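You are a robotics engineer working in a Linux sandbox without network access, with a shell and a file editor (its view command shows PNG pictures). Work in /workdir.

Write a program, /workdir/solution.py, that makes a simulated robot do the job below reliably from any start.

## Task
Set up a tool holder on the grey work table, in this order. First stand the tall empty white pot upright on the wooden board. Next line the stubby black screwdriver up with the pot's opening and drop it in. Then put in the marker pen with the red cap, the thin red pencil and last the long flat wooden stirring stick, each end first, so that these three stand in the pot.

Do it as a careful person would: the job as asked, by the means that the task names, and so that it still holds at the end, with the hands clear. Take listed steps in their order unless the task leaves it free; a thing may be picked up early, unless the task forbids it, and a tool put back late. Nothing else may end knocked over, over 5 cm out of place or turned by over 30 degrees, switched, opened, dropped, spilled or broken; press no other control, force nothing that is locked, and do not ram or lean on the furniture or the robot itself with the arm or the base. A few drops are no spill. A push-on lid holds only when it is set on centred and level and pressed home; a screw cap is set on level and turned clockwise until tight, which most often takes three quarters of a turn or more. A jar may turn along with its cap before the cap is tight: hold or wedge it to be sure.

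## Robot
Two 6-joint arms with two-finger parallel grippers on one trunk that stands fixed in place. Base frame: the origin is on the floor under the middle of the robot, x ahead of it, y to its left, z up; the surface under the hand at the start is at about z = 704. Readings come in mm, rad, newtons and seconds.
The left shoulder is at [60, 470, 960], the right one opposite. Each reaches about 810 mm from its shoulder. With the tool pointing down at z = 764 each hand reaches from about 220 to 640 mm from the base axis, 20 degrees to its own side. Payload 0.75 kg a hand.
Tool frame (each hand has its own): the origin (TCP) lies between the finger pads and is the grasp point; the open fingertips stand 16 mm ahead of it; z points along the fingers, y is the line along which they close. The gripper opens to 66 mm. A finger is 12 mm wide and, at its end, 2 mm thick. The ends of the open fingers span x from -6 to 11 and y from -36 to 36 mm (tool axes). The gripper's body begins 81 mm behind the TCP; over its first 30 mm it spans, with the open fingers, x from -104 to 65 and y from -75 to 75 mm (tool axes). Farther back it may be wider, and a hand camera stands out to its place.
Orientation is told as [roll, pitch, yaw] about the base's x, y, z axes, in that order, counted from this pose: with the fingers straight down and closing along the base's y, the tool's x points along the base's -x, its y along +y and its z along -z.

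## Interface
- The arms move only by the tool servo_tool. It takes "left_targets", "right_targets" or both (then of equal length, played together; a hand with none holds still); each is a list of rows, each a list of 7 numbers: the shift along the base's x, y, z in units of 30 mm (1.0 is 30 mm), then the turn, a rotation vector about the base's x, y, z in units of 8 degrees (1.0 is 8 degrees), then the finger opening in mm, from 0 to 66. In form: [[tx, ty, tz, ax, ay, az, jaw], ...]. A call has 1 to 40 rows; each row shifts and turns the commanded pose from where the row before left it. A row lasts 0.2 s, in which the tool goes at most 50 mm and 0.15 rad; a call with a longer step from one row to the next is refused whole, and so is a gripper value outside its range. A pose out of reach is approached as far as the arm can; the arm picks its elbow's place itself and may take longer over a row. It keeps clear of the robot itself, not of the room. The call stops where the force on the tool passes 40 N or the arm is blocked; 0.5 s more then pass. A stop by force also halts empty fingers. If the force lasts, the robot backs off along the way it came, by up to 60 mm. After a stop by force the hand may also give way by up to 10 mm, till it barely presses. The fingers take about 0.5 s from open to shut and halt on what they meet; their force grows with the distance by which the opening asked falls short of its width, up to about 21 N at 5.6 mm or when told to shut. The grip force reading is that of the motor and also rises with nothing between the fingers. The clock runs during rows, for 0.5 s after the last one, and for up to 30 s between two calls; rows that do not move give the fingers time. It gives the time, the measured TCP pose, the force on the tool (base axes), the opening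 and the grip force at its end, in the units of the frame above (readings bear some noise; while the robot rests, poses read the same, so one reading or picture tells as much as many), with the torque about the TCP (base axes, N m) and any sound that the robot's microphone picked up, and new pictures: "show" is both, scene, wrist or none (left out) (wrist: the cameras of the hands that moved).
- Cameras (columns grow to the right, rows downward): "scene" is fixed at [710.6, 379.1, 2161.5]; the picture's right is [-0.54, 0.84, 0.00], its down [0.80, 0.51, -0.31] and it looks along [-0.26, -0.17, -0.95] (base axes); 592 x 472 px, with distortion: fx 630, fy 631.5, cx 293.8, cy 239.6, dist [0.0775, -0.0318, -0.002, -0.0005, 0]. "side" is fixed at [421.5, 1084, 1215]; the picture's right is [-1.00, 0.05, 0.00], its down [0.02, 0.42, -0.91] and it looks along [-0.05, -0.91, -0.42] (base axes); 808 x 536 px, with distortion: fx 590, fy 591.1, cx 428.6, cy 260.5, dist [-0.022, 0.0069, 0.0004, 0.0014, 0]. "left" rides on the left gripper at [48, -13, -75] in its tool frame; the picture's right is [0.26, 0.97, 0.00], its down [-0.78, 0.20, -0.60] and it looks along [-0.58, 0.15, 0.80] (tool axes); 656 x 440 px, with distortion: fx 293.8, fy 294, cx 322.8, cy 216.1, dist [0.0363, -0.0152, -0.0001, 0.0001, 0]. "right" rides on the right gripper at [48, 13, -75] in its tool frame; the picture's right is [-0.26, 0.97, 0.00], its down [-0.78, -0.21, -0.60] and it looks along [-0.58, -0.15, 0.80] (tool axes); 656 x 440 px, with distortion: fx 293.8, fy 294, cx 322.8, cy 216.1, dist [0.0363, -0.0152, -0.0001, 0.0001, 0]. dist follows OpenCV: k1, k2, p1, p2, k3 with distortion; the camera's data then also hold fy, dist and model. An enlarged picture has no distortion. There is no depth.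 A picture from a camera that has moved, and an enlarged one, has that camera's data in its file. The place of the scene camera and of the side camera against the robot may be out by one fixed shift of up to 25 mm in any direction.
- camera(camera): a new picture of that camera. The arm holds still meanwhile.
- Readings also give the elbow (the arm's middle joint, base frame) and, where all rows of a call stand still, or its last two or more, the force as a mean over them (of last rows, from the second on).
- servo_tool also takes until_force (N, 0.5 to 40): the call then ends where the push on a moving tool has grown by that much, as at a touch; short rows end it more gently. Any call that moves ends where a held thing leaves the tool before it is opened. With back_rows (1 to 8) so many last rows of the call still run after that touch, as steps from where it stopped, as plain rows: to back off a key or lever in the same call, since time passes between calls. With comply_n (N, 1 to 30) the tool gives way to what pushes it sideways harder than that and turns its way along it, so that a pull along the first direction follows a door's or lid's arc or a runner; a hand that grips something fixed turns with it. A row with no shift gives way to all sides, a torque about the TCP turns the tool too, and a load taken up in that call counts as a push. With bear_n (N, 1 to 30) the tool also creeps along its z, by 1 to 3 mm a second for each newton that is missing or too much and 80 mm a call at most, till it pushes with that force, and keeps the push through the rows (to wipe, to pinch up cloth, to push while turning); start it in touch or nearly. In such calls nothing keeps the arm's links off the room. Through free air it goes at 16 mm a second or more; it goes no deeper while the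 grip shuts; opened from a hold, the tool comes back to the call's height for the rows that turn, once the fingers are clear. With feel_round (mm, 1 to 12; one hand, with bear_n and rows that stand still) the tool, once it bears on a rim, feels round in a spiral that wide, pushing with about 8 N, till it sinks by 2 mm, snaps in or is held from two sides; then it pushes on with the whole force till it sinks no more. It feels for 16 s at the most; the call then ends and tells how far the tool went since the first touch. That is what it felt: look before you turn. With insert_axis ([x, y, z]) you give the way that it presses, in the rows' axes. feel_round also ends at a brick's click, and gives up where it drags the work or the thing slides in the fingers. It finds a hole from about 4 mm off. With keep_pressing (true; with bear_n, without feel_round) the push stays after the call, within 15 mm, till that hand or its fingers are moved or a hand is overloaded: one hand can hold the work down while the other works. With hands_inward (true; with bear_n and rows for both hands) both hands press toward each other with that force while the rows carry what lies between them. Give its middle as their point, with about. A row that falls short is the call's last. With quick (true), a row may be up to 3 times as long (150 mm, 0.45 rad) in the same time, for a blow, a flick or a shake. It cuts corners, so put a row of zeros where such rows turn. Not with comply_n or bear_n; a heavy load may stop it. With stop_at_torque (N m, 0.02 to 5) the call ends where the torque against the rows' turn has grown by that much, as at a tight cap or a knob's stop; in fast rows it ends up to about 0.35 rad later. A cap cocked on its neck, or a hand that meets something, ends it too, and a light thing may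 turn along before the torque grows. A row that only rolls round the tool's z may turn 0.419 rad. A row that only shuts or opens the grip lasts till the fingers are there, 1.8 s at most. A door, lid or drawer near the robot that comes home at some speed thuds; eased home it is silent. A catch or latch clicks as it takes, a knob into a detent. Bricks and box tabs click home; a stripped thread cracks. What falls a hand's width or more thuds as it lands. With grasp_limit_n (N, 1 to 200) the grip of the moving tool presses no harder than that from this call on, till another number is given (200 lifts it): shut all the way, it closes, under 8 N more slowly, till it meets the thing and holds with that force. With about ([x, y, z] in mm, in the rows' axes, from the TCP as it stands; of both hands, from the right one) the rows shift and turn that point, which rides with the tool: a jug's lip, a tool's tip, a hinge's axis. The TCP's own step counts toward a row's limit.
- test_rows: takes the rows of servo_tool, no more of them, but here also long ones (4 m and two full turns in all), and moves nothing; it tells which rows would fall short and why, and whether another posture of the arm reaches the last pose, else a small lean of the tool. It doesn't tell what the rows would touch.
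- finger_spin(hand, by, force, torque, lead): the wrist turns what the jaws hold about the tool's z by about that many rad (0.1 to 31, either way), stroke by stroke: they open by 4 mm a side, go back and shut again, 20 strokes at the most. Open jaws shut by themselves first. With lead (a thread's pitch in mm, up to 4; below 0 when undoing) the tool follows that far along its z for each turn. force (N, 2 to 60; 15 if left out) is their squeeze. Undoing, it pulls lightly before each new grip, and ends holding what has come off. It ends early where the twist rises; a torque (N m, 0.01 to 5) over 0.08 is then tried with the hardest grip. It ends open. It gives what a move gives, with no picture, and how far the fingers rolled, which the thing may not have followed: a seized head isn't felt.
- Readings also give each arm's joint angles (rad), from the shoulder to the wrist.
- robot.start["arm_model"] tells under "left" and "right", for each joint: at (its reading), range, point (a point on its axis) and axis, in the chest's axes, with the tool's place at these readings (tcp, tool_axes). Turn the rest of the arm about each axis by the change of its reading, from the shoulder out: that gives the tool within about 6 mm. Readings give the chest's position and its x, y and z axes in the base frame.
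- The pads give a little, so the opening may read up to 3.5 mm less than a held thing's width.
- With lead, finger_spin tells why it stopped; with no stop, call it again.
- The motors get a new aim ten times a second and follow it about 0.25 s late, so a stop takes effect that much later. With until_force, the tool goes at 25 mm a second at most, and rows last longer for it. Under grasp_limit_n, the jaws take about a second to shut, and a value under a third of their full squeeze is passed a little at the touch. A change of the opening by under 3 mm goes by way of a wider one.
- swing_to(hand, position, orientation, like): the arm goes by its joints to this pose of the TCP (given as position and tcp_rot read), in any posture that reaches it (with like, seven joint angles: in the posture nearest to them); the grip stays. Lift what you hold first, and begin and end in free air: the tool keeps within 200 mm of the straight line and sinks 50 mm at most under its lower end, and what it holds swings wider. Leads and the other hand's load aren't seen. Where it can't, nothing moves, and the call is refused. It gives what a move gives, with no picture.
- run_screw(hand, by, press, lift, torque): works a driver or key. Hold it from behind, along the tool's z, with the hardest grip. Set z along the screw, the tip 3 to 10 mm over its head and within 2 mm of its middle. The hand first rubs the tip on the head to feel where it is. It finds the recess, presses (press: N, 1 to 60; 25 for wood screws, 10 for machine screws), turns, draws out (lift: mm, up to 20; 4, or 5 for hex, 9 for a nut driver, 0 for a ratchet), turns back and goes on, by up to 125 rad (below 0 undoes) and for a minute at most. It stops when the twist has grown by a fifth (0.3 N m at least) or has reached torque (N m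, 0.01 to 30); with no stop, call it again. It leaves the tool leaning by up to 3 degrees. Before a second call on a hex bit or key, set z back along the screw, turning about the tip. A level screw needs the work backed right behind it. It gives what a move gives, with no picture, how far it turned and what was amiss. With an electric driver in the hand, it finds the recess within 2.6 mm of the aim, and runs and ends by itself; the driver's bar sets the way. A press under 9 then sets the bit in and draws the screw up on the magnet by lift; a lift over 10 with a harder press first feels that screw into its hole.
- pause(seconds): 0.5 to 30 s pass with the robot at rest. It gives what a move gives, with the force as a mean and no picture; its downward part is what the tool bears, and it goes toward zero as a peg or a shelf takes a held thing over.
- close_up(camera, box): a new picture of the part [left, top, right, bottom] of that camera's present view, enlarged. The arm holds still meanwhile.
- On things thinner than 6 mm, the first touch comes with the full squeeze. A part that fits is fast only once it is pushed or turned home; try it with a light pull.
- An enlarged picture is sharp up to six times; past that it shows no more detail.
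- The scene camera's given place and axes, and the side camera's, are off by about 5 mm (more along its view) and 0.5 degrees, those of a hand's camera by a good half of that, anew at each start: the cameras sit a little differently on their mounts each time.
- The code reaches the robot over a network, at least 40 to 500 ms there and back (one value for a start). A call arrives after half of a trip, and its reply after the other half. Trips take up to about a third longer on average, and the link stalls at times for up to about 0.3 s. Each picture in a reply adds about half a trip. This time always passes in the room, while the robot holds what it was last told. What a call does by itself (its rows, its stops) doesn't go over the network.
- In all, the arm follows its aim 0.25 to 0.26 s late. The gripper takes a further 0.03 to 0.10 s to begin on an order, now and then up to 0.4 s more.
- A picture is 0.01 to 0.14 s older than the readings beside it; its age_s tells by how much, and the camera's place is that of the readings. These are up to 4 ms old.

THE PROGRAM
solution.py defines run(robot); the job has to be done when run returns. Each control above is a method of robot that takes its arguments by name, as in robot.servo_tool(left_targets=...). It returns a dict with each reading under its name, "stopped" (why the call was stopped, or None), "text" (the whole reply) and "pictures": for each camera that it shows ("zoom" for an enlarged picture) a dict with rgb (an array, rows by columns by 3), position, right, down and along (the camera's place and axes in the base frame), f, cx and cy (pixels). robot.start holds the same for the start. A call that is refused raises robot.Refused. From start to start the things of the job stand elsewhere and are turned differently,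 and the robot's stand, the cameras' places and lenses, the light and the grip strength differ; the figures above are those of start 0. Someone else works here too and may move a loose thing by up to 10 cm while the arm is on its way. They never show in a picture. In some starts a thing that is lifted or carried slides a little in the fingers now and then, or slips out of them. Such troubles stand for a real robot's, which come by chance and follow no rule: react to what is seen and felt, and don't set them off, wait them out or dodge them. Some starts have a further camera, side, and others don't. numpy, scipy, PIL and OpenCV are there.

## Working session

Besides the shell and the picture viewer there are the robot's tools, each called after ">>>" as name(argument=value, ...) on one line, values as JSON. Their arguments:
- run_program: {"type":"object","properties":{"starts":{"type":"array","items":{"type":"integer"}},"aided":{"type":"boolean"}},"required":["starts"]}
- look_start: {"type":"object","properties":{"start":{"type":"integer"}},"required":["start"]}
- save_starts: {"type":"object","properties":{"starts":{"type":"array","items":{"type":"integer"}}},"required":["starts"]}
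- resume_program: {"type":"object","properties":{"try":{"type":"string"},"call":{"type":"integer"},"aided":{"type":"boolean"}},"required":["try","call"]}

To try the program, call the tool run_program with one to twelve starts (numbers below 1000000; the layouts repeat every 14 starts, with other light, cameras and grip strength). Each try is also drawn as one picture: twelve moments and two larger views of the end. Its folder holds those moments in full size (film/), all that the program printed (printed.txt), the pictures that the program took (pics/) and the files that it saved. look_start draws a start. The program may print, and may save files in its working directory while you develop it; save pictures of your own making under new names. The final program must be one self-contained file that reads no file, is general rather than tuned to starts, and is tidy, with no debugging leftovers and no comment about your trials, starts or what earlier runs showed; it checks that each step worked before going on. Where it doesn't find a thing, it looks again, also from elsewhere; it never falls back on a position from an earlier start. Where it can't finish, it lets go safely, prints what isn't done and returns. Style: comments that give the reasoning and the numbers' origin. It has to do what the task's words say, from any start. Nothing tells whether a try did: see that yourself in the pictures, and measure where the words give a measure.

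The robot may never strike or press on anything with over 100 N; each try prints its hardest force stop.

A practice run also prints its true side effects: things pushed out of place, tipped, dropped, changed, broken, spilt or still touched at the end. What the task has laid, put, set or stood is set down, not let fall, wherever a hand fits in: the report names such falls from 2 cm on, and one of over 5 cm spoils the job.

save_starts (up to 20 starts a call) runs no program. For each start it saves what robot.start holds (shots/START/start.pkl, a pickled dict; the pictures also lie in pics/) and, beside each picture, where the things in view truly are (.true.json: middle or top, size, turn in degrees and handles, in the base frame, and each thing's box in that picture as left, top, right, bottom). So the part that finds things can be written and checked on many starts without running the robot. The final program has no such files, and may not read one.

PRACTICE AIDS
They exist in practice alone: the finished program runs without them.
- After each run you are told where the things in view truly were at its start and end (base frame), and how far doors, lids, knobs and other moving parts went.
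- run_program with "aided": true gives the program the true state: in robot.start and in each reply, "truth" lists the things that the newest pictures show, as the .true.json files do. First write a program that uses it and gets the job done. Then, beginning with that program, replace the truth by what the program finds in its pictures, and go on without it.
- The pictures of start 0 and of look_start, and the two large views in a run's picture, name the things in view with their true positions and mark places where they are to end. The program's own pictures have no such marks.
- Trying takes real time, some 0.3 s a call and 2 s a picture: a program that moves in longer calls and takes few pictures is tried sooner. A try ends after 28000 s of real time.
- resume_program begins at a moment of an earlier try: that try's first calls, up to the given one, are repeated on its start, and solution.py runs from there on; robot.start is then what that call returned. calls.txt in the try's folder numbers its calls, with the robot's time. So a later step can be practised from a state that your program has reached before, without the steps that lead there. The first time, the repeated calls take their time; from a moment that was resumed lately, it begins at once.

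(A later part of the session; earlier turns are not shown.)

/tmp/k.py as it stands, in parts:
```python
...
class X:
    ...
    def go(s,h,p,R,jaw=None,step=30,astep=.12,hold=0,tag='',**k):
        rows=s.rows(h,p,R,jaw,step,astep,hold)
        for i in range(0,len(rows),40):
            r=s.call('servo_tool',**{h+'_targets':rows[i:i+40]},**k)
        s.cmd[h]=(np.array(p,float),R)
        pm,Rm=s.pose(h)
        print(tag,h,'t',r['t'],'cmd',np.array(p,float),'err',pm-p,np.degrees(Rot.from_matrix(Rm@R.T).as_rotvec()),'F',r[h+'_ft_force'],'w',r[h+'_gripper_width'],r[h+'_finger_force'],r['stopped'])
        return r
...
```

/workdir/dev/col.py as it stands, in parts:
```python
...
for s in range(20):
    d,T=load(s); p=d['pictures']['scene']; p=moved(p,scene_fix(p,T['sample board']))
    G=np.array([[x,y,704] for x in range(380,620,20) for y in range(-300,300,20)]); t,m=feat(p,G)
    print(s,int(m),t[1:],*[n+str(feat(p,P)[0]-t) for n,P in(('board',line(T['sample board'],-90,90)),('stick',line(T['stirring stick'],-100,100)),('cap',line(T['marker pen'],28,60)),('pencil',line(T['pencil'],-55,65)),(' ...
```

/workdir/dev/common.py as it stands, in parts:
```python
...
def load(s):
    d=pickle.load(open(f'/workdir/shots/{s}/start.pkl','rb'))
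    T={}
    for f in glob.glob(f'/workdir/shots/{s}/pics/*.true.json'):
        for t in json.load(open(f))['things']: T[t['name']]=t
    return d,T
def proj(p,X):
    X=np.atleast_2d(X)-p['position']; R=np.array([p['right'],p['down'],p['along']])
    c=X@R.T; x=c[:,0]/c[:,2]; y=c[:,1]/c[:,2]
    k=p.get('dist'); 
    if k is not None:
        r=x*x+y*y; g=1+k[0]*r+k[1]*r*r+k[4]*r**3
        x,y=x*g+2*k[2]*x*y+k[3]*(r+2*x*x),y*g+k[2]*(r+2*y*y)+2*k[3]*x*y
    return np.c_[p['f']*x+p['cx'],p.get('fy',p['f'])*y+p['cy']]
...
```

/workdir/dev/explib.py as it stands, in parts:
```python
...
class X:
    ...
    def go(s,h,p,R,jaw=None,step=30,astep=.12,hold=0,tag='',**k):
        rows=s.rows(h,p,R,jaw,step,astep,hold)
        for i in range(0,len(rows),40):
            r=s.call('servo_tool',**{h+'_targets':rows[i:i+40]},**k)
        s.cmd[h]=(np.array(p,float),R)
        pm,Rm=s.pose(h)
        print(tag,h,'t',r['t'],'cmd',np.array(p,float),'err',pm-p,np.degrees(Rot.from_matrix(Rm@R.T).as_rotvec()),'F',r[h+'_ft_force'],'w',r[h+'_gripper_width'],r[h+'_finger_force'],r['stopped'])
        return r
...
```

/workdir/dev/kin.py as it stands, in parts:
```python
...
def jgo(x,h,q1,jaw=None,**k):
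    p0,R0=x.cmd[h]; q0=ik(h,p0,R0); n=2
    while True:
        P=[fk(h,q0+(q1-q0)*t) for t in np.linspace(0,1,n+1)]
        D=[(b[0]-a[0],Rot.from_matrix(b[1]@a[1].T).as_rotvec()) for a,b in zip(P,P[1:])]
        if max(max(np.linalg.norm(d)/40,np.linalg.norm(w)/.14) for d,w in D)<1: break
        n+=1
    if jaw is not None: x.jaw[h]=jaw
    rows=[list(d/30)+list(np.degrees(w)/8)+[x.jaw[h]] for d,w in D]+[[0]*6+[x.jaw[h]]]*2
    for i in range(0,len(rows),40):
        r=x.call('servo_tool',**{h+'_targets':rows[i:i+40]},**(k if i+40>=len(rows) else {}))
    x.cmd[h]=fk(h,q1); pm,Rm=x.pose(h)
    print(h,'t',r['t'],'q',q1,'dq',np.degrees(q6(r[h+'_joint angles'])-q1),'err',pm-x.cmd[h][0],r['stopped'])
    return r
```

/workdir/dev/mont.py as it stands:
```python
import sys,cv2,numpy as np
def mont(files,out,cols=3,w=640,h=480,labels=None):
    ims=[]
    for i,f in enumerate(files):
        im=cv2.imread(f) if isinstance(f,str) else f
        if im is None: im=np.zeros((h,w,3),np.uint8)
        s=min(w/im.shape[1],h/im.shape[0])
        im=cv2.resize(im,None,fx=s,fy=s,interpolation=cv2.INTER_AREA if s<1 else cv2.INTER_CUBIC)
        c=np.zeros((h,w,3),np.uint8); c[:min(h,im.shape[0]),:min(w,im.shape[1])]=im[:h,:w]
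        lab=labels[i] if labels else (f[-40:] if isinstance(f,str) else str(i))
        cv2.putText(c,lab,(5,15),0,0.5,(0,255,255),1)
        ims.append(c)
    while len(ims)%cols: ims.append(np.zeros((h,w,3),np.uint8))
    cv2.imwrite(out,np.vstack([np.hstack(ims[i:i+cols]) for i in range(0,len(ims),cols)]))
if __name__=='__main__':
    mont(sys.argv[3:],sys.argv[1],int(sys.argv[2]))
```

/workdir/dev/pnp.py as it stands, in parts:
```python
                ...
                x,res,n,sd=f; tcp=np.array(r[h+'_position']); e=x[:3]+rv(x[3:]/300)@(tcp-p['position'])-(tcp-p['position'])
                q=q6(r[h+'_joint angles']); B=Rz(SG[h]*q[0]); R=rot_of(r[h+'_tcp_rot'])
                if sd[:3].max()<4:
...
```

```bash
mkdir -p /workdir/src; cd /workdir/src; df -h /workdir | tail -1; cat > 1_base.py <<'E'
"""Set up a tool holder: pot on the board, then screwdriver, marker, pencil and stick into it.

Both arms first calibrate their joints and cameras on the board. Every step then runs as
survey, plan, look closely, act, check, and is repeated from the survey if a check fails.

A long thing is pinched near one end with the fingers slanted towards the other end, so that
the fingers still point downward when it hangs upright. Its foot can then be set on the pot's
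floor and its top leant on the wall before it is let go.

Units are mm and rad. Poses are 4x4 matrices in the base frame; most functions take stacks.
"""
from dataclasses import dataclass
from itertools import product

import cv2
import numpy as np
from scipy.ndimage import map_coordinates
from scipy.optimize import least_squares
from scipy.spatial.transform import Rotation

DEG = np.pi / 180
UP = np.array([0.0, 0.0, 1.0])

# The table's height is the task's; the other sizes were measured in enlarged pictures.
TABLE = 704.0
BOARD = np.array([220.0, 180.0, 12.0])
POT_HEIGHT, POT_FLOOR = 130.0, 4.0
POT_RIM_RADIUS, POT_FLOOR_RADIUS, POT_WALL = 66.7, 52.5, 2.5    # radii to the wall's middle
PLATFORM_FRONT, PLATFORM_TOP = 175.0, 833.0                     # the plate the arms stand on
WORK_AREA = np.array([[210.0, -760.0], [760.0, 760.0]])         # from that plate to full reach


class Setback(Exception):
    """A step did not go as planned; it is tried again from a fresh survey."""


# ---------------------------------------------------------------------------------- geometry

def unit(v):
    return v / np.maximum(np.linalg.norm(v, axis=-1, keepdims=True), 1e-9)


def turn(rotvec):
    rotvec = np.asarray(rotvec, float)
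    return Rotation.from_rotvec(rotvec.reshape(-1, 3)).as_matrix().reshape(rotvec.shape + (3,))


def about_y(angle):
    return turn(np.multiply.outer(angle, [0.0, 1.0, 0.0]))


def about_z(angle):
    return turn(np.multiply.outer(angle, UP))


def heading(azimuth, tilt=np.pi / 2):
    """Unit vector at this azimuth, tilted from straight up (level by default)."""
    parts = np.sin(tilt) * np.cos(azimuth), np.sin(tilt) * np.sin(azimuth), np.cos(tilt)
    return np.stack(np.broadcast_arrays(*parts), -1)


def pose(rotation=np.eye(3), position=np.zeros(3)):
    out = np.zeros(np.broadcast_shapes(rotation.shape[:-2], np.shape(position)[:-1]) + (4, 4))
    out[..., :3, :3], out[..., :3, 3], out[..., 3, 3] = rotation, position, 1.0
    return out


def shifted(poses, shift):
    return pose(position=shift) @ poses


def transform(poses, points):
    return points @ np.swapaxes(poses[..., :3, :3], -1, -2) + poses[..., None, :3, 3]


def rotvec_between(first, second):
    change = second[..., :3, :3] @ np.swapaxes(first[..., :3, :3], -1, -2)
    return Rotation.from_matrix(change).as_rotvec()


def grid(*values):
    """All combinations of the values, one per row."""
    return np.stack(np.meshgrid(*values, indexing="ij"), -1).reshape(-1, len(values)).astype(float)


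def circle(count):
    return np.arange(count) * 2 * np.pi / count


def ramp(value, low, high):
    return np.clip((value - low) / (high - low), 0.0, 1.0)


def shortfall(value, wanted):
    return np.maximum(wanted - value, 0.0)


def outline(half_length, half_width, count):
    """Points round a rectangle, `count` to a side."""
    t = np.linspace(-1, 1, count)
    return np.vstack([grid(t, [-1, 1]), grid([-1, 1], t)]) * [half_length, half_width]


# ------------------------------------------------------------------------------------ things

@dataclass(eq=False)
class Shape:
    """How a thing looks and how it is handled. Its own x axis runs along its length."""
    name: str
    length: float
    width: float
    height: float
    key: tuple              # (colour, x): a spot that has this colour, to start a search from
    marks: list             # (colour, weight, points x y): present if weight > 0, else absent
    profile: tuple = ()     # (from x, to x, radius): the round sections that stand in for it
    grips: tuple = ()       # x of the fingertips, if the +x end or the -x end is to go in first
    slants: tuple = ()      # fingers' angles from the vertical in degrees, the best first

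    def spheres(self, spacing=6.0):
        """Centres (own frame) and radii of spheres that cover the thing."""
        rows = [(x, 0, 0, r) for a, b, r in self.profile
                for x in np.linspace(a, b, int((b - a) / spacing) + 2)]
        return np.array(rows)[:, :3], np.array(rows)[:, 3]


BOARD_SHAPE = Shape(
    "board", *BOARD, key=("wood", 0),
    marks=[("wood", 1.0, np.vstack([outline(103, 83, 8), outline(50, 40, 2)])),
           ("wood", -1.0, outline(118, 98, 8))])

# Handle from x = -47 to 6, bright shaft to 32, black tip to 47. Held where the handle is fattest.
SCREWDRIVER = Shape(
    "screwdriver", 95, 36, 33, key=("dark", -22),
    marks=[("dark", 0.85, np.vstack([grid(np.linspace(-40, -18, 4), [-13, 0, 13]),
                                     grid([-44, -9, 2], [-8, 0, 8])])),
           ("dark", 0.15, grid([36, 40, 44], [0])),
           ("dark", -0.9, np.vstack([grid([-42, -30, -18], [-23, 23]), grid([-53], [-10, 0, 10]),
                                     grid([-4], [-19, 19]), grid([12, 26, 40], [-9, 9])]))],
    profile=((-32, -24, 17), (-18, -6, 14), (6, 44, 3)), grips=(-22, -28), slants=(30, 15, 0))

# Red plug up to x = -60, white barrel to 18, then the red cap. It is hardly longer than the pot
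# is deep, so it needs the grip nearest to its end and the most slant.
MARKER = Shape(
    "marker", 135, 20, 18, key=("red", 44),
    marks=[("red", 0.65, grid(np.linspace(23, 65, 7), [-6, 0, 6])),
           ("red", 0.35, grid([-65.5, -62.5], [-5, 0, 5])),
           ("red", -0.6, grid(np.linspace(-56, 15, 8), [-6, 6])),
           ("red", -0.6, np.vstack([grid([-64, 25, 44, 63], [-14, 14]),
                                    grid([-72, 72], [-5, 0, 5])]))],
    profile=((-59, 59, 9),), grips=(-51, 51), slants=(38, 32, 44, 25))

# Eraser up to x = -77, bright ferrule to -64, red barrel to 71, then the wooden point.
PENCIL = Shape(
    "pencil", 172, 8, 8, key=("red", 3),
    marks=[("red", 0.9, grid(np.linspace(-61, 68, 16), [-2.2, 2.2])),
           ("red", 0.1, grid([-85, -82, -79], [0])),
           ("red", -0.3, grid([-91, -73, -70, -67, 74, 78, 84, 90], [0])),
           ("red", -1.0, grid(np.linspace(-61, 68, 10), [-9, 9]))],
    profile=((-82, 82, 4),), grips=(-54, 54), slants=(30, 22, 38, 14))

# Held well in from its end: that keeps its weight's lever short and the hand above the pencil.
STICK = Shape(
    "stick", 240, 22, 8, key=("pale", 0),
    marks=[("pale", 0.8, grid(np.linspace(-105, 105, 12), [-6, 0, 6])),
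           ("pale", 0.2, grid([-117, -113, 113, 117], [-6, 0, 6])),
           ("pale", -1.0, grid(np.linspace(-110, 110, 10), [-16, 16])),
           ("pale", -0.3, grid([-128, -124, 124, 128], [-6, 0, 6]))],
    profile=((-112, 112, 9),), grips=(-65, 65), slants=(22, 30, 14, 38, 5))

TOOLS = (SCREWDRIVER, MARKER, PENCIL, STICK)        # in the order that the task gives


def along(middle, direction):
    """Pose of a long thing: x along it, y level."""
    side = unit(np.cross(UP, direction) + [0, 1e-6, 0])
    return pose(np.stack([direction, side, np.cross(direction, side)], -1), middle)


def inside_board(board, points):
    """How far within the board's edge the points lie, seen from above."""
    local = (points[..., :2] - board[:2, 3]) @ board[:2, :2]
    return np.min(BOARD[:2] / 2 - np.abs(local), axis=-1)


def support_height(board, points):
    if board is None:
        return np.full(points.shape[:-1], TABLE)
    return TABLE + BOARD[2] * (inside_board(board, points) > 0)


def wall_radius(height):
    """Radius of the pot's wall at this height over its foot."""
    return np.interp(height, [POT_FLOOR, POT_HEIGHT], [POT_FLOOR_RADIUS, POT_RIM_RADIUS])


def lean_angle(shape, foot, azimuth):
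    """Tilt at which a thing with its foot there (from the pot's axis) meets the wall or rim."""
    radius = shape.height / 2 if shape is not SCREWDRIVER else shape.width / 2
    low, high = np.zeros(len(foot)), np.full(len(foot), 75 * DEG)
    for _ in range(10):
        tilt = (low + high) / 2
        reach = np.minimum(shape.length - radius / 2, (POT_HEIGHT - POT_FLOOR) / np.cos(tilt))
        top = reach[:, None] * heading(azimuth, tilt)
        room = wall_radius(POT_FLOOR + top[:, 2]) - POT_WALL / 2 - radius
        touches = np.linalg.norm(foot + top[:, :2], axis=1) > room
        low, high = np.where(touches, low, tilt), np.where(touches, tilt, high)
    return low


def standing(shape, pot, foot, azimuth, tilt, end):
    """Pose of a thing that stands on its +x (end = 1) or -x (end = -1) end in the pot."""
    axis = heading(azimuth, tilt)
    lift = POT_FLOOR + np.sin(tilt) * (shape.height / 2 if shape is not SCREWDRIVER else 2.0)
    return along(pot + np.c_[foot, lift] + axis * shape.length / 2, -end * axis)

E
cat > 2_arm.py <<'E'

# -------------------------------------------------------------------------------------- arms

FINGERTIP = np.array([-6.0, 0.0, 16.0])     # the corner that is lowest when the fingers slant
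OPEN = 66.0


def block(near, far):
    """Corners of a block between two rectangles, each given as (z, x from, x to, y from, y to)."""
    return np.array([[x, y, z] for z, x0, x1, y0, y1 in (near, far)
                     for x in (x0, x1) for y in (y0, y1)], float)


def surface_points(corners, spacing):
    """Points on the faces of a block, about `spacing` apart."""
    corners = corners.reshape(2, 2, 2, 3)
    counts = [int(np.linalg.norm(np.diff(corners, axis=k), axis=-1).max() / spacing) + 2
              for k in range(3)]
    t = grid(*[np.linspace(0, 1, n) for n in counts])
    t = t[((t == 0) | (t == 1)).any(axis=1)]
    w = np.stack([1 - t, t], -1)
    return np.einsum("ni,nj,nk,ijkd->nd", w[:, 0], w[:, 1], w[:, 2], corners)


def finger_blocks(jaw):
    """The wedge-shaped fingers in the tool frame, as enlarged side pictures show them."""
    blocks = []
    for side in (-1, 1):
        stations = [(z, -half, half, side * (jaw / 2), side * (jaw / 2 + thick))
                    for z, half, thick in ((16, 6, 2), (-18, 19, 19), (-52, 31, 25), (-81, 22, 25))]
        blocks += [block(a, b) for a, b in zip(stations, stations[1:])]
    return blocks


class Arm:
    """Kinematics and motion of one arm. Joint vectors hold true angles: reading plus offset."""

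    def __init__(self, robot, side):
        self.robot, self.side, self.reading, self.jaw = robot, side, robot.start, OPEN
        model = robot.start["arm_model"][side]
        joints = np.array(model["point"]) + robot.start["chest position"]
        self.shoulder, upper, fore = joints[1], joints[3] - joints[1], joints[5] - joints[3]
        hand = np.subtract(model["tcp"], model["point"][5])
        self.lengths = np.linalg.norm([upper, fore, hand], axis=1)
        self.sign = model["axis"][0][2]             # the roll joints of the two arms are mirrored
        outward = np.cross(model["axis"][1], UP)
        self.crank = np.arctan2(upper @ outward, upper[2]) - model["at"][1]

        # Margins cover the offsets and the sag. A nearly straight elbow (third) or wrist (fifth)
        # is left out: there the arm cannot follow tool rows and its force reading runs wild.
        self.limits = np.delete(model["range"], 2, axis=0) + [0.15, -0.15]
        self.limits[2], self.limits[3], self.limits[4, 0] = (0.68, 2.55), (-2.3, 2.3), 0.35

        self.offsets, self.camera_error = np.zeros(6), np.eye(4)
        read_tool = self.tool_pose(self.joints)
        self.camera_mount = np.linalg.inv(read_tool) @ camera_pose(robot.start["pictures"][side])
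        y = self.camera_mount[1, 3]
        self.body = [block((-81, -33, 33, -75, 75), (-111, -33, 33, -75, 75)),      # finger rail
                     block((-89, -90, -60, -24, 24), (-140, -104, -30, -24, 24)),   # bracket
                     block((-67, 46, 58, y - 10, y + 10), (-92, 33, 74, y - 10, y + 10)),  # camera
                     block((-111, -32, 32, -32, 32), (-225, -40, 40, -40, 40))]     # wrist

    @property
    def joints(self):
        return np.delete(self.reading[self.side + "_joint angles"], 2) + self.offsets

    @property
    def tool(self):
        return self.tool_pose(self.joints)

    @property
    def opening(self):
        return self.reading[self.side + "_gripper_width"]

    def skeleton(self, q):
        """Elbow, wrist and tool pose."""
        plane = about_z(self.sign * q[..., 0])
        elbow = self.shoulder + self.lengths[0] * (plane @ about_y(q[..., 1] + self.crank))[..., 2]
        fore = plane @ about_y(q[..., 1] + q[..., 2])
        wrist = elbow + self.lengths[1] * fore[..., 2]
        axes = (fore @ about_z(self.sign * q[..., 3]) @ about_y(q[..., 4])
                @ about_z(self.sign * q[..., 5]))
        return elbow, wrist, pose(axes, wrist + self.lengths[2] * axes[..., 2])

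    def tool_pose(self, q):
        return self.skeleton(q)[2]

    def solve(self, tool):
        """Joints for a tool pose, elbow up; a pose too far off comes out with a straight elbow."""
        upper, fore, hand = self.lengths
        w = tool[..., :3, 3] - hand * tool[..., :3, 2] - self.shoulder
        span = np.clip(np.linalg.norm(w, axis=-1), 50, upper + fore - 0.1)
        azimuth = np.arctan2(w[..., 1], w[..., 0])
        lift = (np.arctan2(np.hypot(w[..., 0], w[..., 1]), w[..., 2])
                - np.arccos((upper**2 + span**2 - fore**2) / (2 * upper * span)))
        bend = np.arccos((span**2 - upper**2 - fore**2) / (2 * upper * fore))
        m = np.swapaxes(about_z(azimuth) @ about_y(lift + bend), -1, -2) @ tool[..., :3, :3]
        return np.stack([self.sign * azimuth, lift - self.crank, bend + self.crank,
                         self.sign * np.arctan2(m[..., 1, 2], m[..., 0, 2]),
                         np.arccos(np.clip(m[..., 2, 2], -1, 1)),
                         self.sign * np.arctan2(m[..., 2, 1], -m[..., 2, 0])], -1)

    def strain(self, tools):
        """Cost of passing through these poses (first axis): 0 if easy, inf if out of reach."""
        q = self.solve(tools)
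        margin = np.minimum(q - self.limits[:, 0], self.limits[:, 1] - q).min(axis=(0, -1))
        feasible = (margin >= 0) & (np.ptp(q, axis=0).max(axis=-1) < 1.5)    # no wrist flips
        return np.where(feasible, (shortfall(margin, 0.2) / 0.2) ** 2, np.inf)

    def hand_points(self, jaw, spacing):
        return np.vstack([surface_points(b, spacing) for b in finger_blocks(jaw) + self.body[:3]]
                         + [surface_points(self.body[3], 2 * spacing)])

    def solids(self):
        """Convex parts of the whole arm as it stands, to blank it out in pictures."""
        elbow, wrist, tool = self.skeleton(self.joints)
        cube = 50 * grid([-1, 1], [-1, 1], [-1, 1])
        return ([transform(tool, b) for b in finger_blocks(self.opening) + self.body]
                + [np.vstack([a + cube, elbow + cube]) for a in (self.shoulder, wrist)])

    def true_camera(self, read_camera, read_joints):
        correction = (self.tool_pose(read_joints + self.offsets)
                      @ np.linalg.inv(self.tool_pose(read_joints)))
        return correction @ read_camera @ self.camera_error

    def follow(self, path, **options):
        """Play a joint path, one row per step; returns why it stopped early, or None.

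        The path starts at the measured joints and only its differences are sent. Whatever lead
        the command has over the soft joints is thus kept, and need not be known.
        """
        tools = self.tool_pose(path - self.offsets)
        rows = np.c_[np.diff(tools[:, :3, 3], axis=0) / 30,
                     rotvec_between(tools[:-1], tools[1:]) / (8 * DEG),
                     np.full(len(path) - 1, self.jaw)]
        for part in np.array_split(rows, -(-len(rows) // 40)):
            self.reading = self.robot.servo_tool(**{self.side + "_targets": part.tolist()},
                                                 **options)
            if self.reading["stopped"]:
                break
        return self.reading["stopped"]

    def sweep(self, waypoints, step):
        """Go through joint waypoints, easing in and out, at most `step` mm a row."""
        corners = np.vstack([self.joints, waypoints])
        dense = np.vstack([np.linspace(a, b, 40, endpoint=False)
                           for a, b in zip(corners, corners[1:])] + [corners[-1]])
        tools = self.tool_pose(dense)
        # A turn counts as the way of a point 330 mm out: the fastest step of 45 mm is then
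        # 0.136 rad, just within a row's limit.
        effort = np.maximum(np.linalg.norm(np.diff(tools[:, :3, 3], axis=0), axis=1),
                            330 * np.linalg.norm(rotvec_between(tools[:-1], tools[1:]), axis=1))
        effort = np.r_[0, np.cumsum(effort + 1e-6)]
        count = int(effort[-1] / step) + 4
        pace = np.minimum(np.minimum(np.arange(1, count + 1), np.arange(count, 0, -1)), 3)
        stations = np.r_[0, np.cumsum(pace)] / pace.sum() * effort[-1]
        return self.follow(np.stack([np.interp(stations, effort, q) for q in dense.T], -1))

    def line(self, goal, step=12.0, **options):
        """Move the tool straight to a pose."""
        start = self.tool
        shift, spin = goal[:3, 3] - start[:3, 3], rotvec_between(start, goal)
        count = int(max(np.linalg.norm(shift), 330 * np.linalg.norm(spin)) / step) + 1
        t = np.linspace(0, 1, count + 1)[:, None]
        tools = pose(turn(t * spin) @ start[:3, :3], start[:3, 3] + t * shift)
        return self.follow(self.solve(tools), **options)

    def settle(self, goal, tolerance=2.5, step=12.0):
        """Move straight to a pose, then make up for what joint friction has held back."""
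        for _ in range(3):
            stopped = self.line(goal, step)
            if stopped:
                raise Setback(stopped)
            miss = np.linalg.norm(goal[:3, 3] - self.tool[:3, 3])
            if max(miss, 120 * np.linalg.norm(rotvec_between(self.tool, goal))) < tolerance:
                break

    def touch_down(self, goal, beyond, force):
        """Sink slowly to the goal and up to `beyond` past it, ending where something is met."""
        self.line(shifted(goal, -beyond * UP), step=3.0, until_force=force)
        return self.tool[2, 3] - goal[2, 3]

    def set_jaw(self, jaw, rows=1):
        """Open or shut at rest, gradually if over several rows."""
        widths = np.r_[np.linspace(min(self.opening, OPEN), jaw, rows + 1)[1:], jaw].clip(0, OPEN)
        self.jaw = jaw
        self.reading = self.robot.servo_tool(
            **{self.side + "_targets": [[0.0] * 6 + [float(w)] for w in widths]})

E
cat > 3_vision.py <<'E'

# ------------------------------------------------------------------------------------ vision

def camera_pose(picture):
    axes = np.stack([picture["right"], picture["down"], picture["along"]], -1)
    return pose(Rotation.from_matrix(axes).as_matrix(), np.asarray(picture["position"], float))


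def in_work_area(points):
    return np.all((points[..., :2] > WORK_AREA[0]) & (points[..., :2] < WORK_AREA[1]), axis=-1)


class View:
    """An undistorted picture with its camera pose and maps of the colours that matter."""

    def __init__(self, picture, camera, solids=(), board=None):
        self.camera = camera
        self.focal = np.array([picture["f"], picture.get("fy", picture["f"])])
        self.centre = np.array([picture["cx"], picture["cy"]])
        image = np.asarray(picture["rgb"], np.float32)
        self.size = np.array(image.shape[1::-1])
        if picture.get("dist") is not None:
            matrix = np.diag([*self.focal, 1.0])
            matrix[:2, 2] = self.centre
            image = cv2.undistort(image, matrix, np.asarray(picture["dist"], float))
        self.seen = np.pad(np.ones(self.size[::-1] - 12, np.uint8), 6)
        self.hide(solids)

        # Differences of log channels, taken against the table, do not depend on exposure or
        # colour cast. In these terms the stick has red 0.055 and yellow 0.12, the board 0.12
        # and 0.18, red lacquer 0.6 and 0 (0.15 in glare), and the black handle light -0.8.
        r, g, b = np.moveaxis(np.log(cv2.GaussianBlur(image, (0, 0), 0.7) + 8), -1, 0)
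        tones = np.stack([(r + g + b) / 3, r - g, g - b], -1)
        self.light, red, yellow = np.moveaxis(tones - self.table_tone(tones, board), -1, 0)
        self.warmth = red + yellow
        is_red = ramp(red - 0.8 * np.maximum(yellow, 0), 0.06, 0.2)
        wood = (ramp(yellow + red / 2, 0.05, 0.11) * ramp(yellow, 0.5, 0.35) * (1 - is_red)
                * ramp(self.light, -0.9, -0.6))
        self.colours = {
            "red": is_red, "wood": wood, "pale": wood * ramp(red, 0.12, 0.09),
            "dark": ramp(self.light, -0.4, -0.65) * ramp(red, -0.09, -0.04) * ramp(red, 0.3, 0.15),
            "table": (np.hypot(red, yellow) < 0.07) * ramp(self.light, -0.6, -0.4)}

    def table_tone(self, tones, board):
        """The commonest tone among the brighter pixels that fall on the bare work area."""
        pixels = grid(np.arange(0, self.size[0], 4), np.arange(0, self.size[1], 4))
        u, v = pixels.astype(int).T
        ground = self.on_plane(pixels, TABLE)
        bare = in_work_area(ground) & (self.seen[v, u] > 0)
        if board is not None:
            bare &= inside_board(board, ground) < -30
        samples = tones[v, u][bare if bare.sum() > 200 else self.seen[v, u] > 0]
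        samples = samples[samples[:, 0] > np.percentile(samples[:, 0], 80) - 0.4]
        trials = samples[::len(samples) // 100 + 1, None, 1:]
        alike = np.linalg.norm(samples[:, 1:] - trials, axis=-1) < 0.035
        return np.median(samples[alike[alike.sum(axis=1).argmax()]], axis=0)

    def hide(self, solids):
        """Mark what lies behind these convex solids as unseen, with 4 mm to spare."""
        spare = 4 * np.vstack([np.eye(3), -np.eye(3)])
        for corners in solids:
            points = (corners[:, None] + spare).reshape(-1, 3)
            points = points[(points - self.camera[:3, 3]) @ self.camera[:3, 2] > 8]
            if len(points) > 2:
                hull = cv2.convexHull(self.project(points).astype(np.int32))
                cv2.fillConvexPoly(self.seen, hull, 0)

    def project(self, points):
        local = (points - self.camera[:3, 3]) @ self.camera[:3, :3]
        return local[..., :2] / np.maximum(local[..., 2:], 1.0) * self.focal + self.centre

    def on_plane(self, pixels, height):
        rays = np.c_[(pixels - self.centre) / self.focal, np.ones(len(pixels))]
        rays = rays @ self.camera[:3, :3].T
        return self.camera[:3, 3] + rays * (height - self.camera[2, 3]) / rays[:, 2:].clip(max=-1e-3)

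    @staticmethod
    def sample(image, pixels, order=1):
        return map_coordinates(image, [pixels[..., 1], pixels[..., 0]], np.float32, order=order)

    def plan_view(self, image, height, area, cell):
        """The image laid on a level plane (rows along x), and where it was seen."""
        axes = [np.arange(low, high, cell) for low, high in area.T]
        pixels = self.project(grid(*axes, [height])).reshape(len(axes[0]), len(axes[1]), 2)
        return self.sample(image, pixels), self.sample(self.seen, pixels, 0)


def agreement(shape, views, poses):
    """How well each pose explains the pictures: 1 at best, 0 if hidden, below 0 if absent."""
    total = np.zeros(len(poses))
    for view in views:
        middle, axis, across = poses[:, :3, 3], poses[:, :3, 0], poses[:, :3, 1]
        if shape is not BOARD_SHAPE:        # a round thing shows its width square to the sight line
            across = unit(np.cross(axis, middle - view.camera[:3, 3]))
        for colour, weight, spots in shape.marks:
            pixels = view.project(middle[:, None] + spots @ np.stack([axis, across], 1))
            value = view.sample(view.colours[colour], pixels)
            if weight > 0:                  # a miss counts half, since glare can bleach a colour
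                value = 1.5 * value - 0.5
            total += weight * (value * view.sample(view.seen, pixels, 0)).mean(axis=1)
    return total / len(views)


def best_fit(shape, views, trials, to_pose):
    """Refine the most promising of the trials (x, y, angle); returns agreement and pose."""
    def rate(parameters):
        return agreement(shape, views, to_pose(parameters))

    if not len(trials):
        return -1.0, None
    scores = np.concatenate([rate(part) for part in np.array_split(trials, len(trials) // 8000 + 1)])
    noise, results = np.random.default_rng(0), []
    for _ in range(4):
        guess = trials[scores.argmax()]
        scores[np.all(np.abs(trials - guess) < [25, 25, 0.5], axis=1)] = -np.inf
        for spread in (1.0, 0.7, 0.5, 0.35, 0.25, 0.15):
            cloud = guess + spread * noise.normal(size=(150, 3)) * [5, 5, 4 * DEG]
            guess = cloud[np.argsort(-rate(cloud))[:15]].mean(axis=0)
        results.append((rate(guess[None])[0], to_pose(guess[None])[0]))
    return max(results, key=lambda result: result[0])


def lying(shape, height_at):
    """Turns (x, y, azimuth) into the pose of the thing lying on whatever is there."""
    def to_pose(p):
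        return along(np.c_[p[:, :2], height_at(p) + shape.height / 2], heading(p[:, 2]))
    return to_pose


def find_lying(shape, views, board, allowed):
    """Best place of a lying thing among the allowed ones, tried from all spots of its colour."""
    colour, key_x = shape.key
    spots = np.vstack([view.on_plane(
        np.argwhere((view.colours[colour] > 0.6) & (view.seen > 0))[:, ::-1], TABLE + shape.height)
        for view in views])
    cell = np.clip(shape.width / 3, 4, 14)
    spots = np.unique(np.round(spots[allowed(spots), :2] / cell), axis=0) * cell
    index, azimuth = grid(np.arange(len(spots)), circle(72)).T
    trials = np.c_[spots[index.astype(int)] - key_x * heading(azimuth)[:, :2], azimuth]
    return best_fit(shape, views, trials, lying(shape, lambda p: support_height(board, p)))


def find_in_pot(shape, views, pot):
    """Best place of a thing within the pot: leaning on its wall or, if it fits, lying flat."""
    trials = grid(np.arange(-45, 46, 6), np.arange(-45, 46, 6), circle(48))
    trials = trials[np.hypot(trials[:, 0], trials[:, 1]) < 46]

    def leaning(end):
        return lambda p: standing(shape, pot, p[:, :2], p[:, 2],
                                  lean_angle(shape, p[:, :2], p[:, 2]), end)

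    fits = [best_fit(shape, views, trials, leaning(end)) for end in (1, -1)]
    if shape.length < 2 * POT_FLOOR_RADIUS:
        flat = trials[np.hypot(trials[:, 0], trials[:, 1]) < 20] + [*pot[:2], 0]
        floor = lying(shape, lambda p: np.full(len(p), pot[2] + POT_FLOOR))
        fits.append(best_fit(shape, views, flat, floor))
    return max(fits, key=lambda fit: fit[0])


def find_rim(view, foot_height, area):
    """The pot's rim is a thin bright ring of known size; returns its strength and the pot's foot.

    The strength is the share of the ring that stands out by 5 % or more from its surroundings.
    """
    margin = int(POT_RIM_RADIUS) + 8
    area = area + [[-margin], [margin]]
    light, seen = view.plan_view(view.light, foot_height + POT_HEIGHT, area, 1.0)
    ridge = np.clip((light - cv2.GaussianBlur(light, (0, 0), 3.5)) / 0.05, -1, 1)
    steps = np.arange(-margin, margin + 1)
    ring = np.exp(-(np.hypot(steps, steps[:, None]) - POT_RIM_RADIUS) ** 2)
    ridge *= cv2.erode(seen, np.ones((7, 7)))
    strength = cv2.filter2D(ridge, -1, ring / ring.sum())[margin:-margin, margin:-margin]
    peak = np.unravel_index(strength.argmax(), strength.shape)
    return strength[peak], np.r_[area[0] + margin + peak, foot_height]


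def board_edges(view, board, reach):
    """Points of the board's outline (own frame), the pixels where they show, and edge normals."""
    t, found = np.linspace(-0.9, 0.9, 30)[:, None], []
    for normal in np.array([[1, 0, 0], [-1, 0, 0], [0, 1, 0], [0, -1, 0]]):
        points = (normal + t * np.cross(UP, normal)) * BOARD / 2
        outward = board[:3, :3] @ normal
        # Where the camera sees a side face, the outline is that face's lower edge.
        sees_side = outward @ (view.camera[:3, 3] - transform(board, points)[0]) > 0
        points[:, 2] = -BOARD[2] / 2 if sees_side else BOARD[2] / 2
        world = transform(board, points)
        pixels = view.project(world)
        tangent = unit(pixels[-1] - pixels[0])
        across = np.array([-tangent[1], tangent[0]])
        across *= np.sign(across @ (view.project(world[0] + outward) - pixels[0]))
        scan = pixels[:, None] + np.arange(-reach, reach + 0.1, 0.2)[:, None] * across
        drop = (view.sample(view.warmth, scan - 1.5 * across)
                - view.sample(view.warmth, scan + 1.5 * across))
        edge = scan[np.arange(len(scan)), drop.argmax(axis=1)]
        good = ((view.sample(view.seen, scan, 0).min(axis=1) > 0) & (drop.max(axis=1) > 0.06)
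                & (view.sample(view.colours["wood"], edge - 4 * across) > 0.5))
        found.append(np.c_[points, edge, np.tile(across, (len(edge), 1))][good])
    return np.vstack(found)


def edge_misses(view, board, edges):
    pixels = view.project(transform(board, edges[:, :3]))
    return np.sum((pixels - edges[:, 3:5]) * edges[:, 5:], axis=1)


def nudge(six):
    """A small change of pose: three shifts, then a rotation vector."""
    return pose(turn(six[3:]), six[:3])


def trace_board(view, board, spread):
    """Fit the board's outline, starting from a rough pose; returns the pose and the edge points.

    All six freedoms are fitted, since the camera may be off as well. The pose changes about
    the camera, by about `spread` (three mm, three rad) at the most.
    """
    change, edges = np.zeros(6), np.zeros((0, 7))

    def moved(x):
        return view.camera @ nudge(x * spread) @ np.linalg.inv(view.camera) @ board

    for reach in (12, 6, 3):
        edges = board_edges(view, moved(change), reach * np.clip(0.4 * view.focal[0] / np.linalg.norm(
            view.camera[:3, 3] - board[:3, 3]) + 0.5, 0.6, 1.0))
        if len(edges) < 25:
            break
        change = least_squares(lambda x: np.r_[edge_misses(view, moved(x), edges), x], change,
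                               loss="cauchy", f_scale=reach / 4).x
    return moved(change), edges

E
cd ../dev; cat > lib.py <<'E'
import sys,glob,types
sys.path.insert(0,'/workdir/dev')
from common import *
def source(): return ''.join(open(f).read() for f in sorted(glob.glob('/workdir/src/[0-9]_*.py')))
def module():
    open('/tmp/sol_dev.py','w').write(source()); sys.path.insert(0,'/tmp')
    import sol_dev; return sol_dev
NAMES={'board':'sample board','screwdriver':'stubby screwdriver','marker':'marker pen','pencil':'pencil','stick':'stirring stick'}
class Fake:
    def __init__(s,start): s.start=start
E
cat > /tmp/t.py <<'E'
import sys; sys.path.insert(0,'/workdir/dev')
from lib import *; import time
S=module()
ims=[]
for s in range(20):
    d,T=load(s); arms=[S.Arm(Fake(d),h) for h in('left','right')]; p=d['pictures']['scene']; t0=time.time()
    sol=[x for a in arms for x in a.solids()]
    v=S.View(p,S.camera_pose(p),sol)
    sc,b=S.find_lying(S.BOARD_SHAPE,[v],None,S.in_work_area)
    b2,e=S.trace_board(v,b,np.array([15,15,15,.01,.01,.01]))
    t=T['sample board']; yaw=np.radians(t['yaw']); yaw+=np.pi*(S.heading(yaw)@b[:3,0]<0); bt=S.along(np.array(t['centre']),S.heading(yaw))
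    v=S.View(p,bt@np.linalg.inv(b2)@v.camera,sol,bt)
    st,pot=S.find_rim(v,704,S.WORK_AREA)
    o=f'{s} board {sc:.2f} n{len(e)} pot {st:.2f} {np.linalg.norm(pot[:2]-T["mixing pot"]["centre"][:2]):.0f}'
    for sh in S.TOOLS:
        sc,P=S.find_lying(sh,[v],bt,S.in_work_area); t=T[NAMES[sh.name]]
        o+=f' | {sh.name[:3]} {sc:.2f}'
        if P is not None: o+=f' {np.linalg.norm(P[:2,3]-t["centre"][:2]):3.0f} {(np.degrees(np.arctan2(P[1,0],P[0,0]))-t["yaw"]+90)%360-90:4.0f}'
    print(o,'%.1fs'%(time.time()-t0))
    if s in(3,8):
        w=S.View(d['pictures']['right'],S.camera_pose(d['pictures']['right']),sol)
        for vv in(v,w):
            ims.append((np.clip(vv.light*110+170,0,255)[...,None]*np.where(vv.seen[...,None],[1,1,1],[1.5,1,1.5])).clip(0,255).astype(np.uint8))
mont(ims,'/tmp/a.png',2)
E
python3 /tmp/t.py
```

```text
/dev/vda        252G  1.7G   80G   3% /
0 board 1.00 n120 pot 0.91 5 | scr 0.90   7    0 | mar 0.96   1   -1 | pen 0.97   3   -1 | sti 1.00   6  180 2.6s
1 board 1.00 n120 pot 0.64 2 | scr 0.93   6   -1 | mar 0.98   2   -0 | pen 0.98   3    1 | sti 1.00   5  181 1.8s
2 board 0.90 n96 pot 0.49 3 | scr 0.93   4   -2 | mar 0.93   2   -1 | pen 0.94   4   -0 | sti 0.86   3  179 2.2s
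3 board 0.70 n76 pot 0.32 4 | scr 0.90   6   -2 | mar 0.94   4   -1 | pen 0.90   3   -0 | sti 0.98   8  180 1.6s
4 board 1.00 n120 pot 0.54 1 | scr 0.95   5   -1 | mar 0.89   4    1 | pen 0.97   4    0 | sti 0.15 447  -48 1.9s
5 board 1.00 n120 pot 0.94 3 | scr 0.82   6   -0 | mar 0.97   3   -1 | pen 0.98   6   -1 | sti 0.99   5  180 1.9s
6 board 1.00 n120 pot 0.41 678 | scr 0.94   6   -0 | mar 0.95   4   -1 | pen 0.67   4    0 | sti 0.90   9    1 2.1s
7 board 0.88 n101 pot 0.32 7 | scr 0.65 321  268 | mar 0.98   3    0 | pen 0.98   5    1 | sti 0.92  11    1 1.9s
8 board 1.00 n120 pot 0.96 1 | scr 0.93   6   -2 | mar 0.98   2   -1 | pen 0.98   2   -0 | sti 0.91   2  179 2.2s
9 board 1.00 n120 pot 0.92 1 | scr 0.97   6   -1 | mar 1.00   1   -1 | pen 0.99   1    0 | sti 1.00   2    1 1.8s
10 board 0.95 n113 pot 0.68 6 | scr 0.83   5   -2 | mar 0.95   3   -1 | pen 0.94   1   -1 | sti 0.99   8  180 2.0s
11 board 1.00 n118 pot 0.70 2 | scr 0.97   6   -0 | mar 0.42 382   20 | pen 0.75   3    1 | sti 1.00   2    0 2.3s
12 board 1.00 n120 pot 0.88 1 | scr 0.93   5   -1 | mar 0.91   2    3 | pen 0.90   2   -1 | sti 0.99   2   -0 1.7s
13 board 1.00 n120 pot 0.90 3 | scr 0.97  10   -3 | mar 0.33 419  168 | pen 0.15 314  106 | sti 1.00   3  180 1.9s
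14 board 0.80 n97 pot 0.78 1 | scr 0.89   3   -0 | mar 0.78   1   -0 | pen 0.97   3   -1 | sti 0.99   3    1 1.5s
15 board 1.00 n120 pot 0.34 4 | scr 0.90   6   -1 | mar 0.98   1   -1 | pen 0.96   7    0 | sti 0.88  11  181 2.0s
16 board 0.65 n75 pot 0.87 4 | scr 0.96   6   -0 | mar 0.48   9   -8 | pen 0.35 375   71 | sti 0.76   5   -1 1.8s
17 board 1.00 n120 pot 0.58 4 | scr 0.97   6   -2 | mar 0.96   5   -2 | pen 0.97   5   -1 | sti 0.99   9   -1 1.8s
18 board 0.79 n86 pot 0.86 1 | scr 0.85   8   -6 | mar 0.96   3   -1 | pen 0.97   2    0 | sti 1.00   2    0 2.1s
19 board 0.85 n104 pot 0.92 4 | scr 0.87   7   -2 | mar 0.97   1   -1 | pen 0.96   5   -1 | sti 0.98   6  180 2.2s
```

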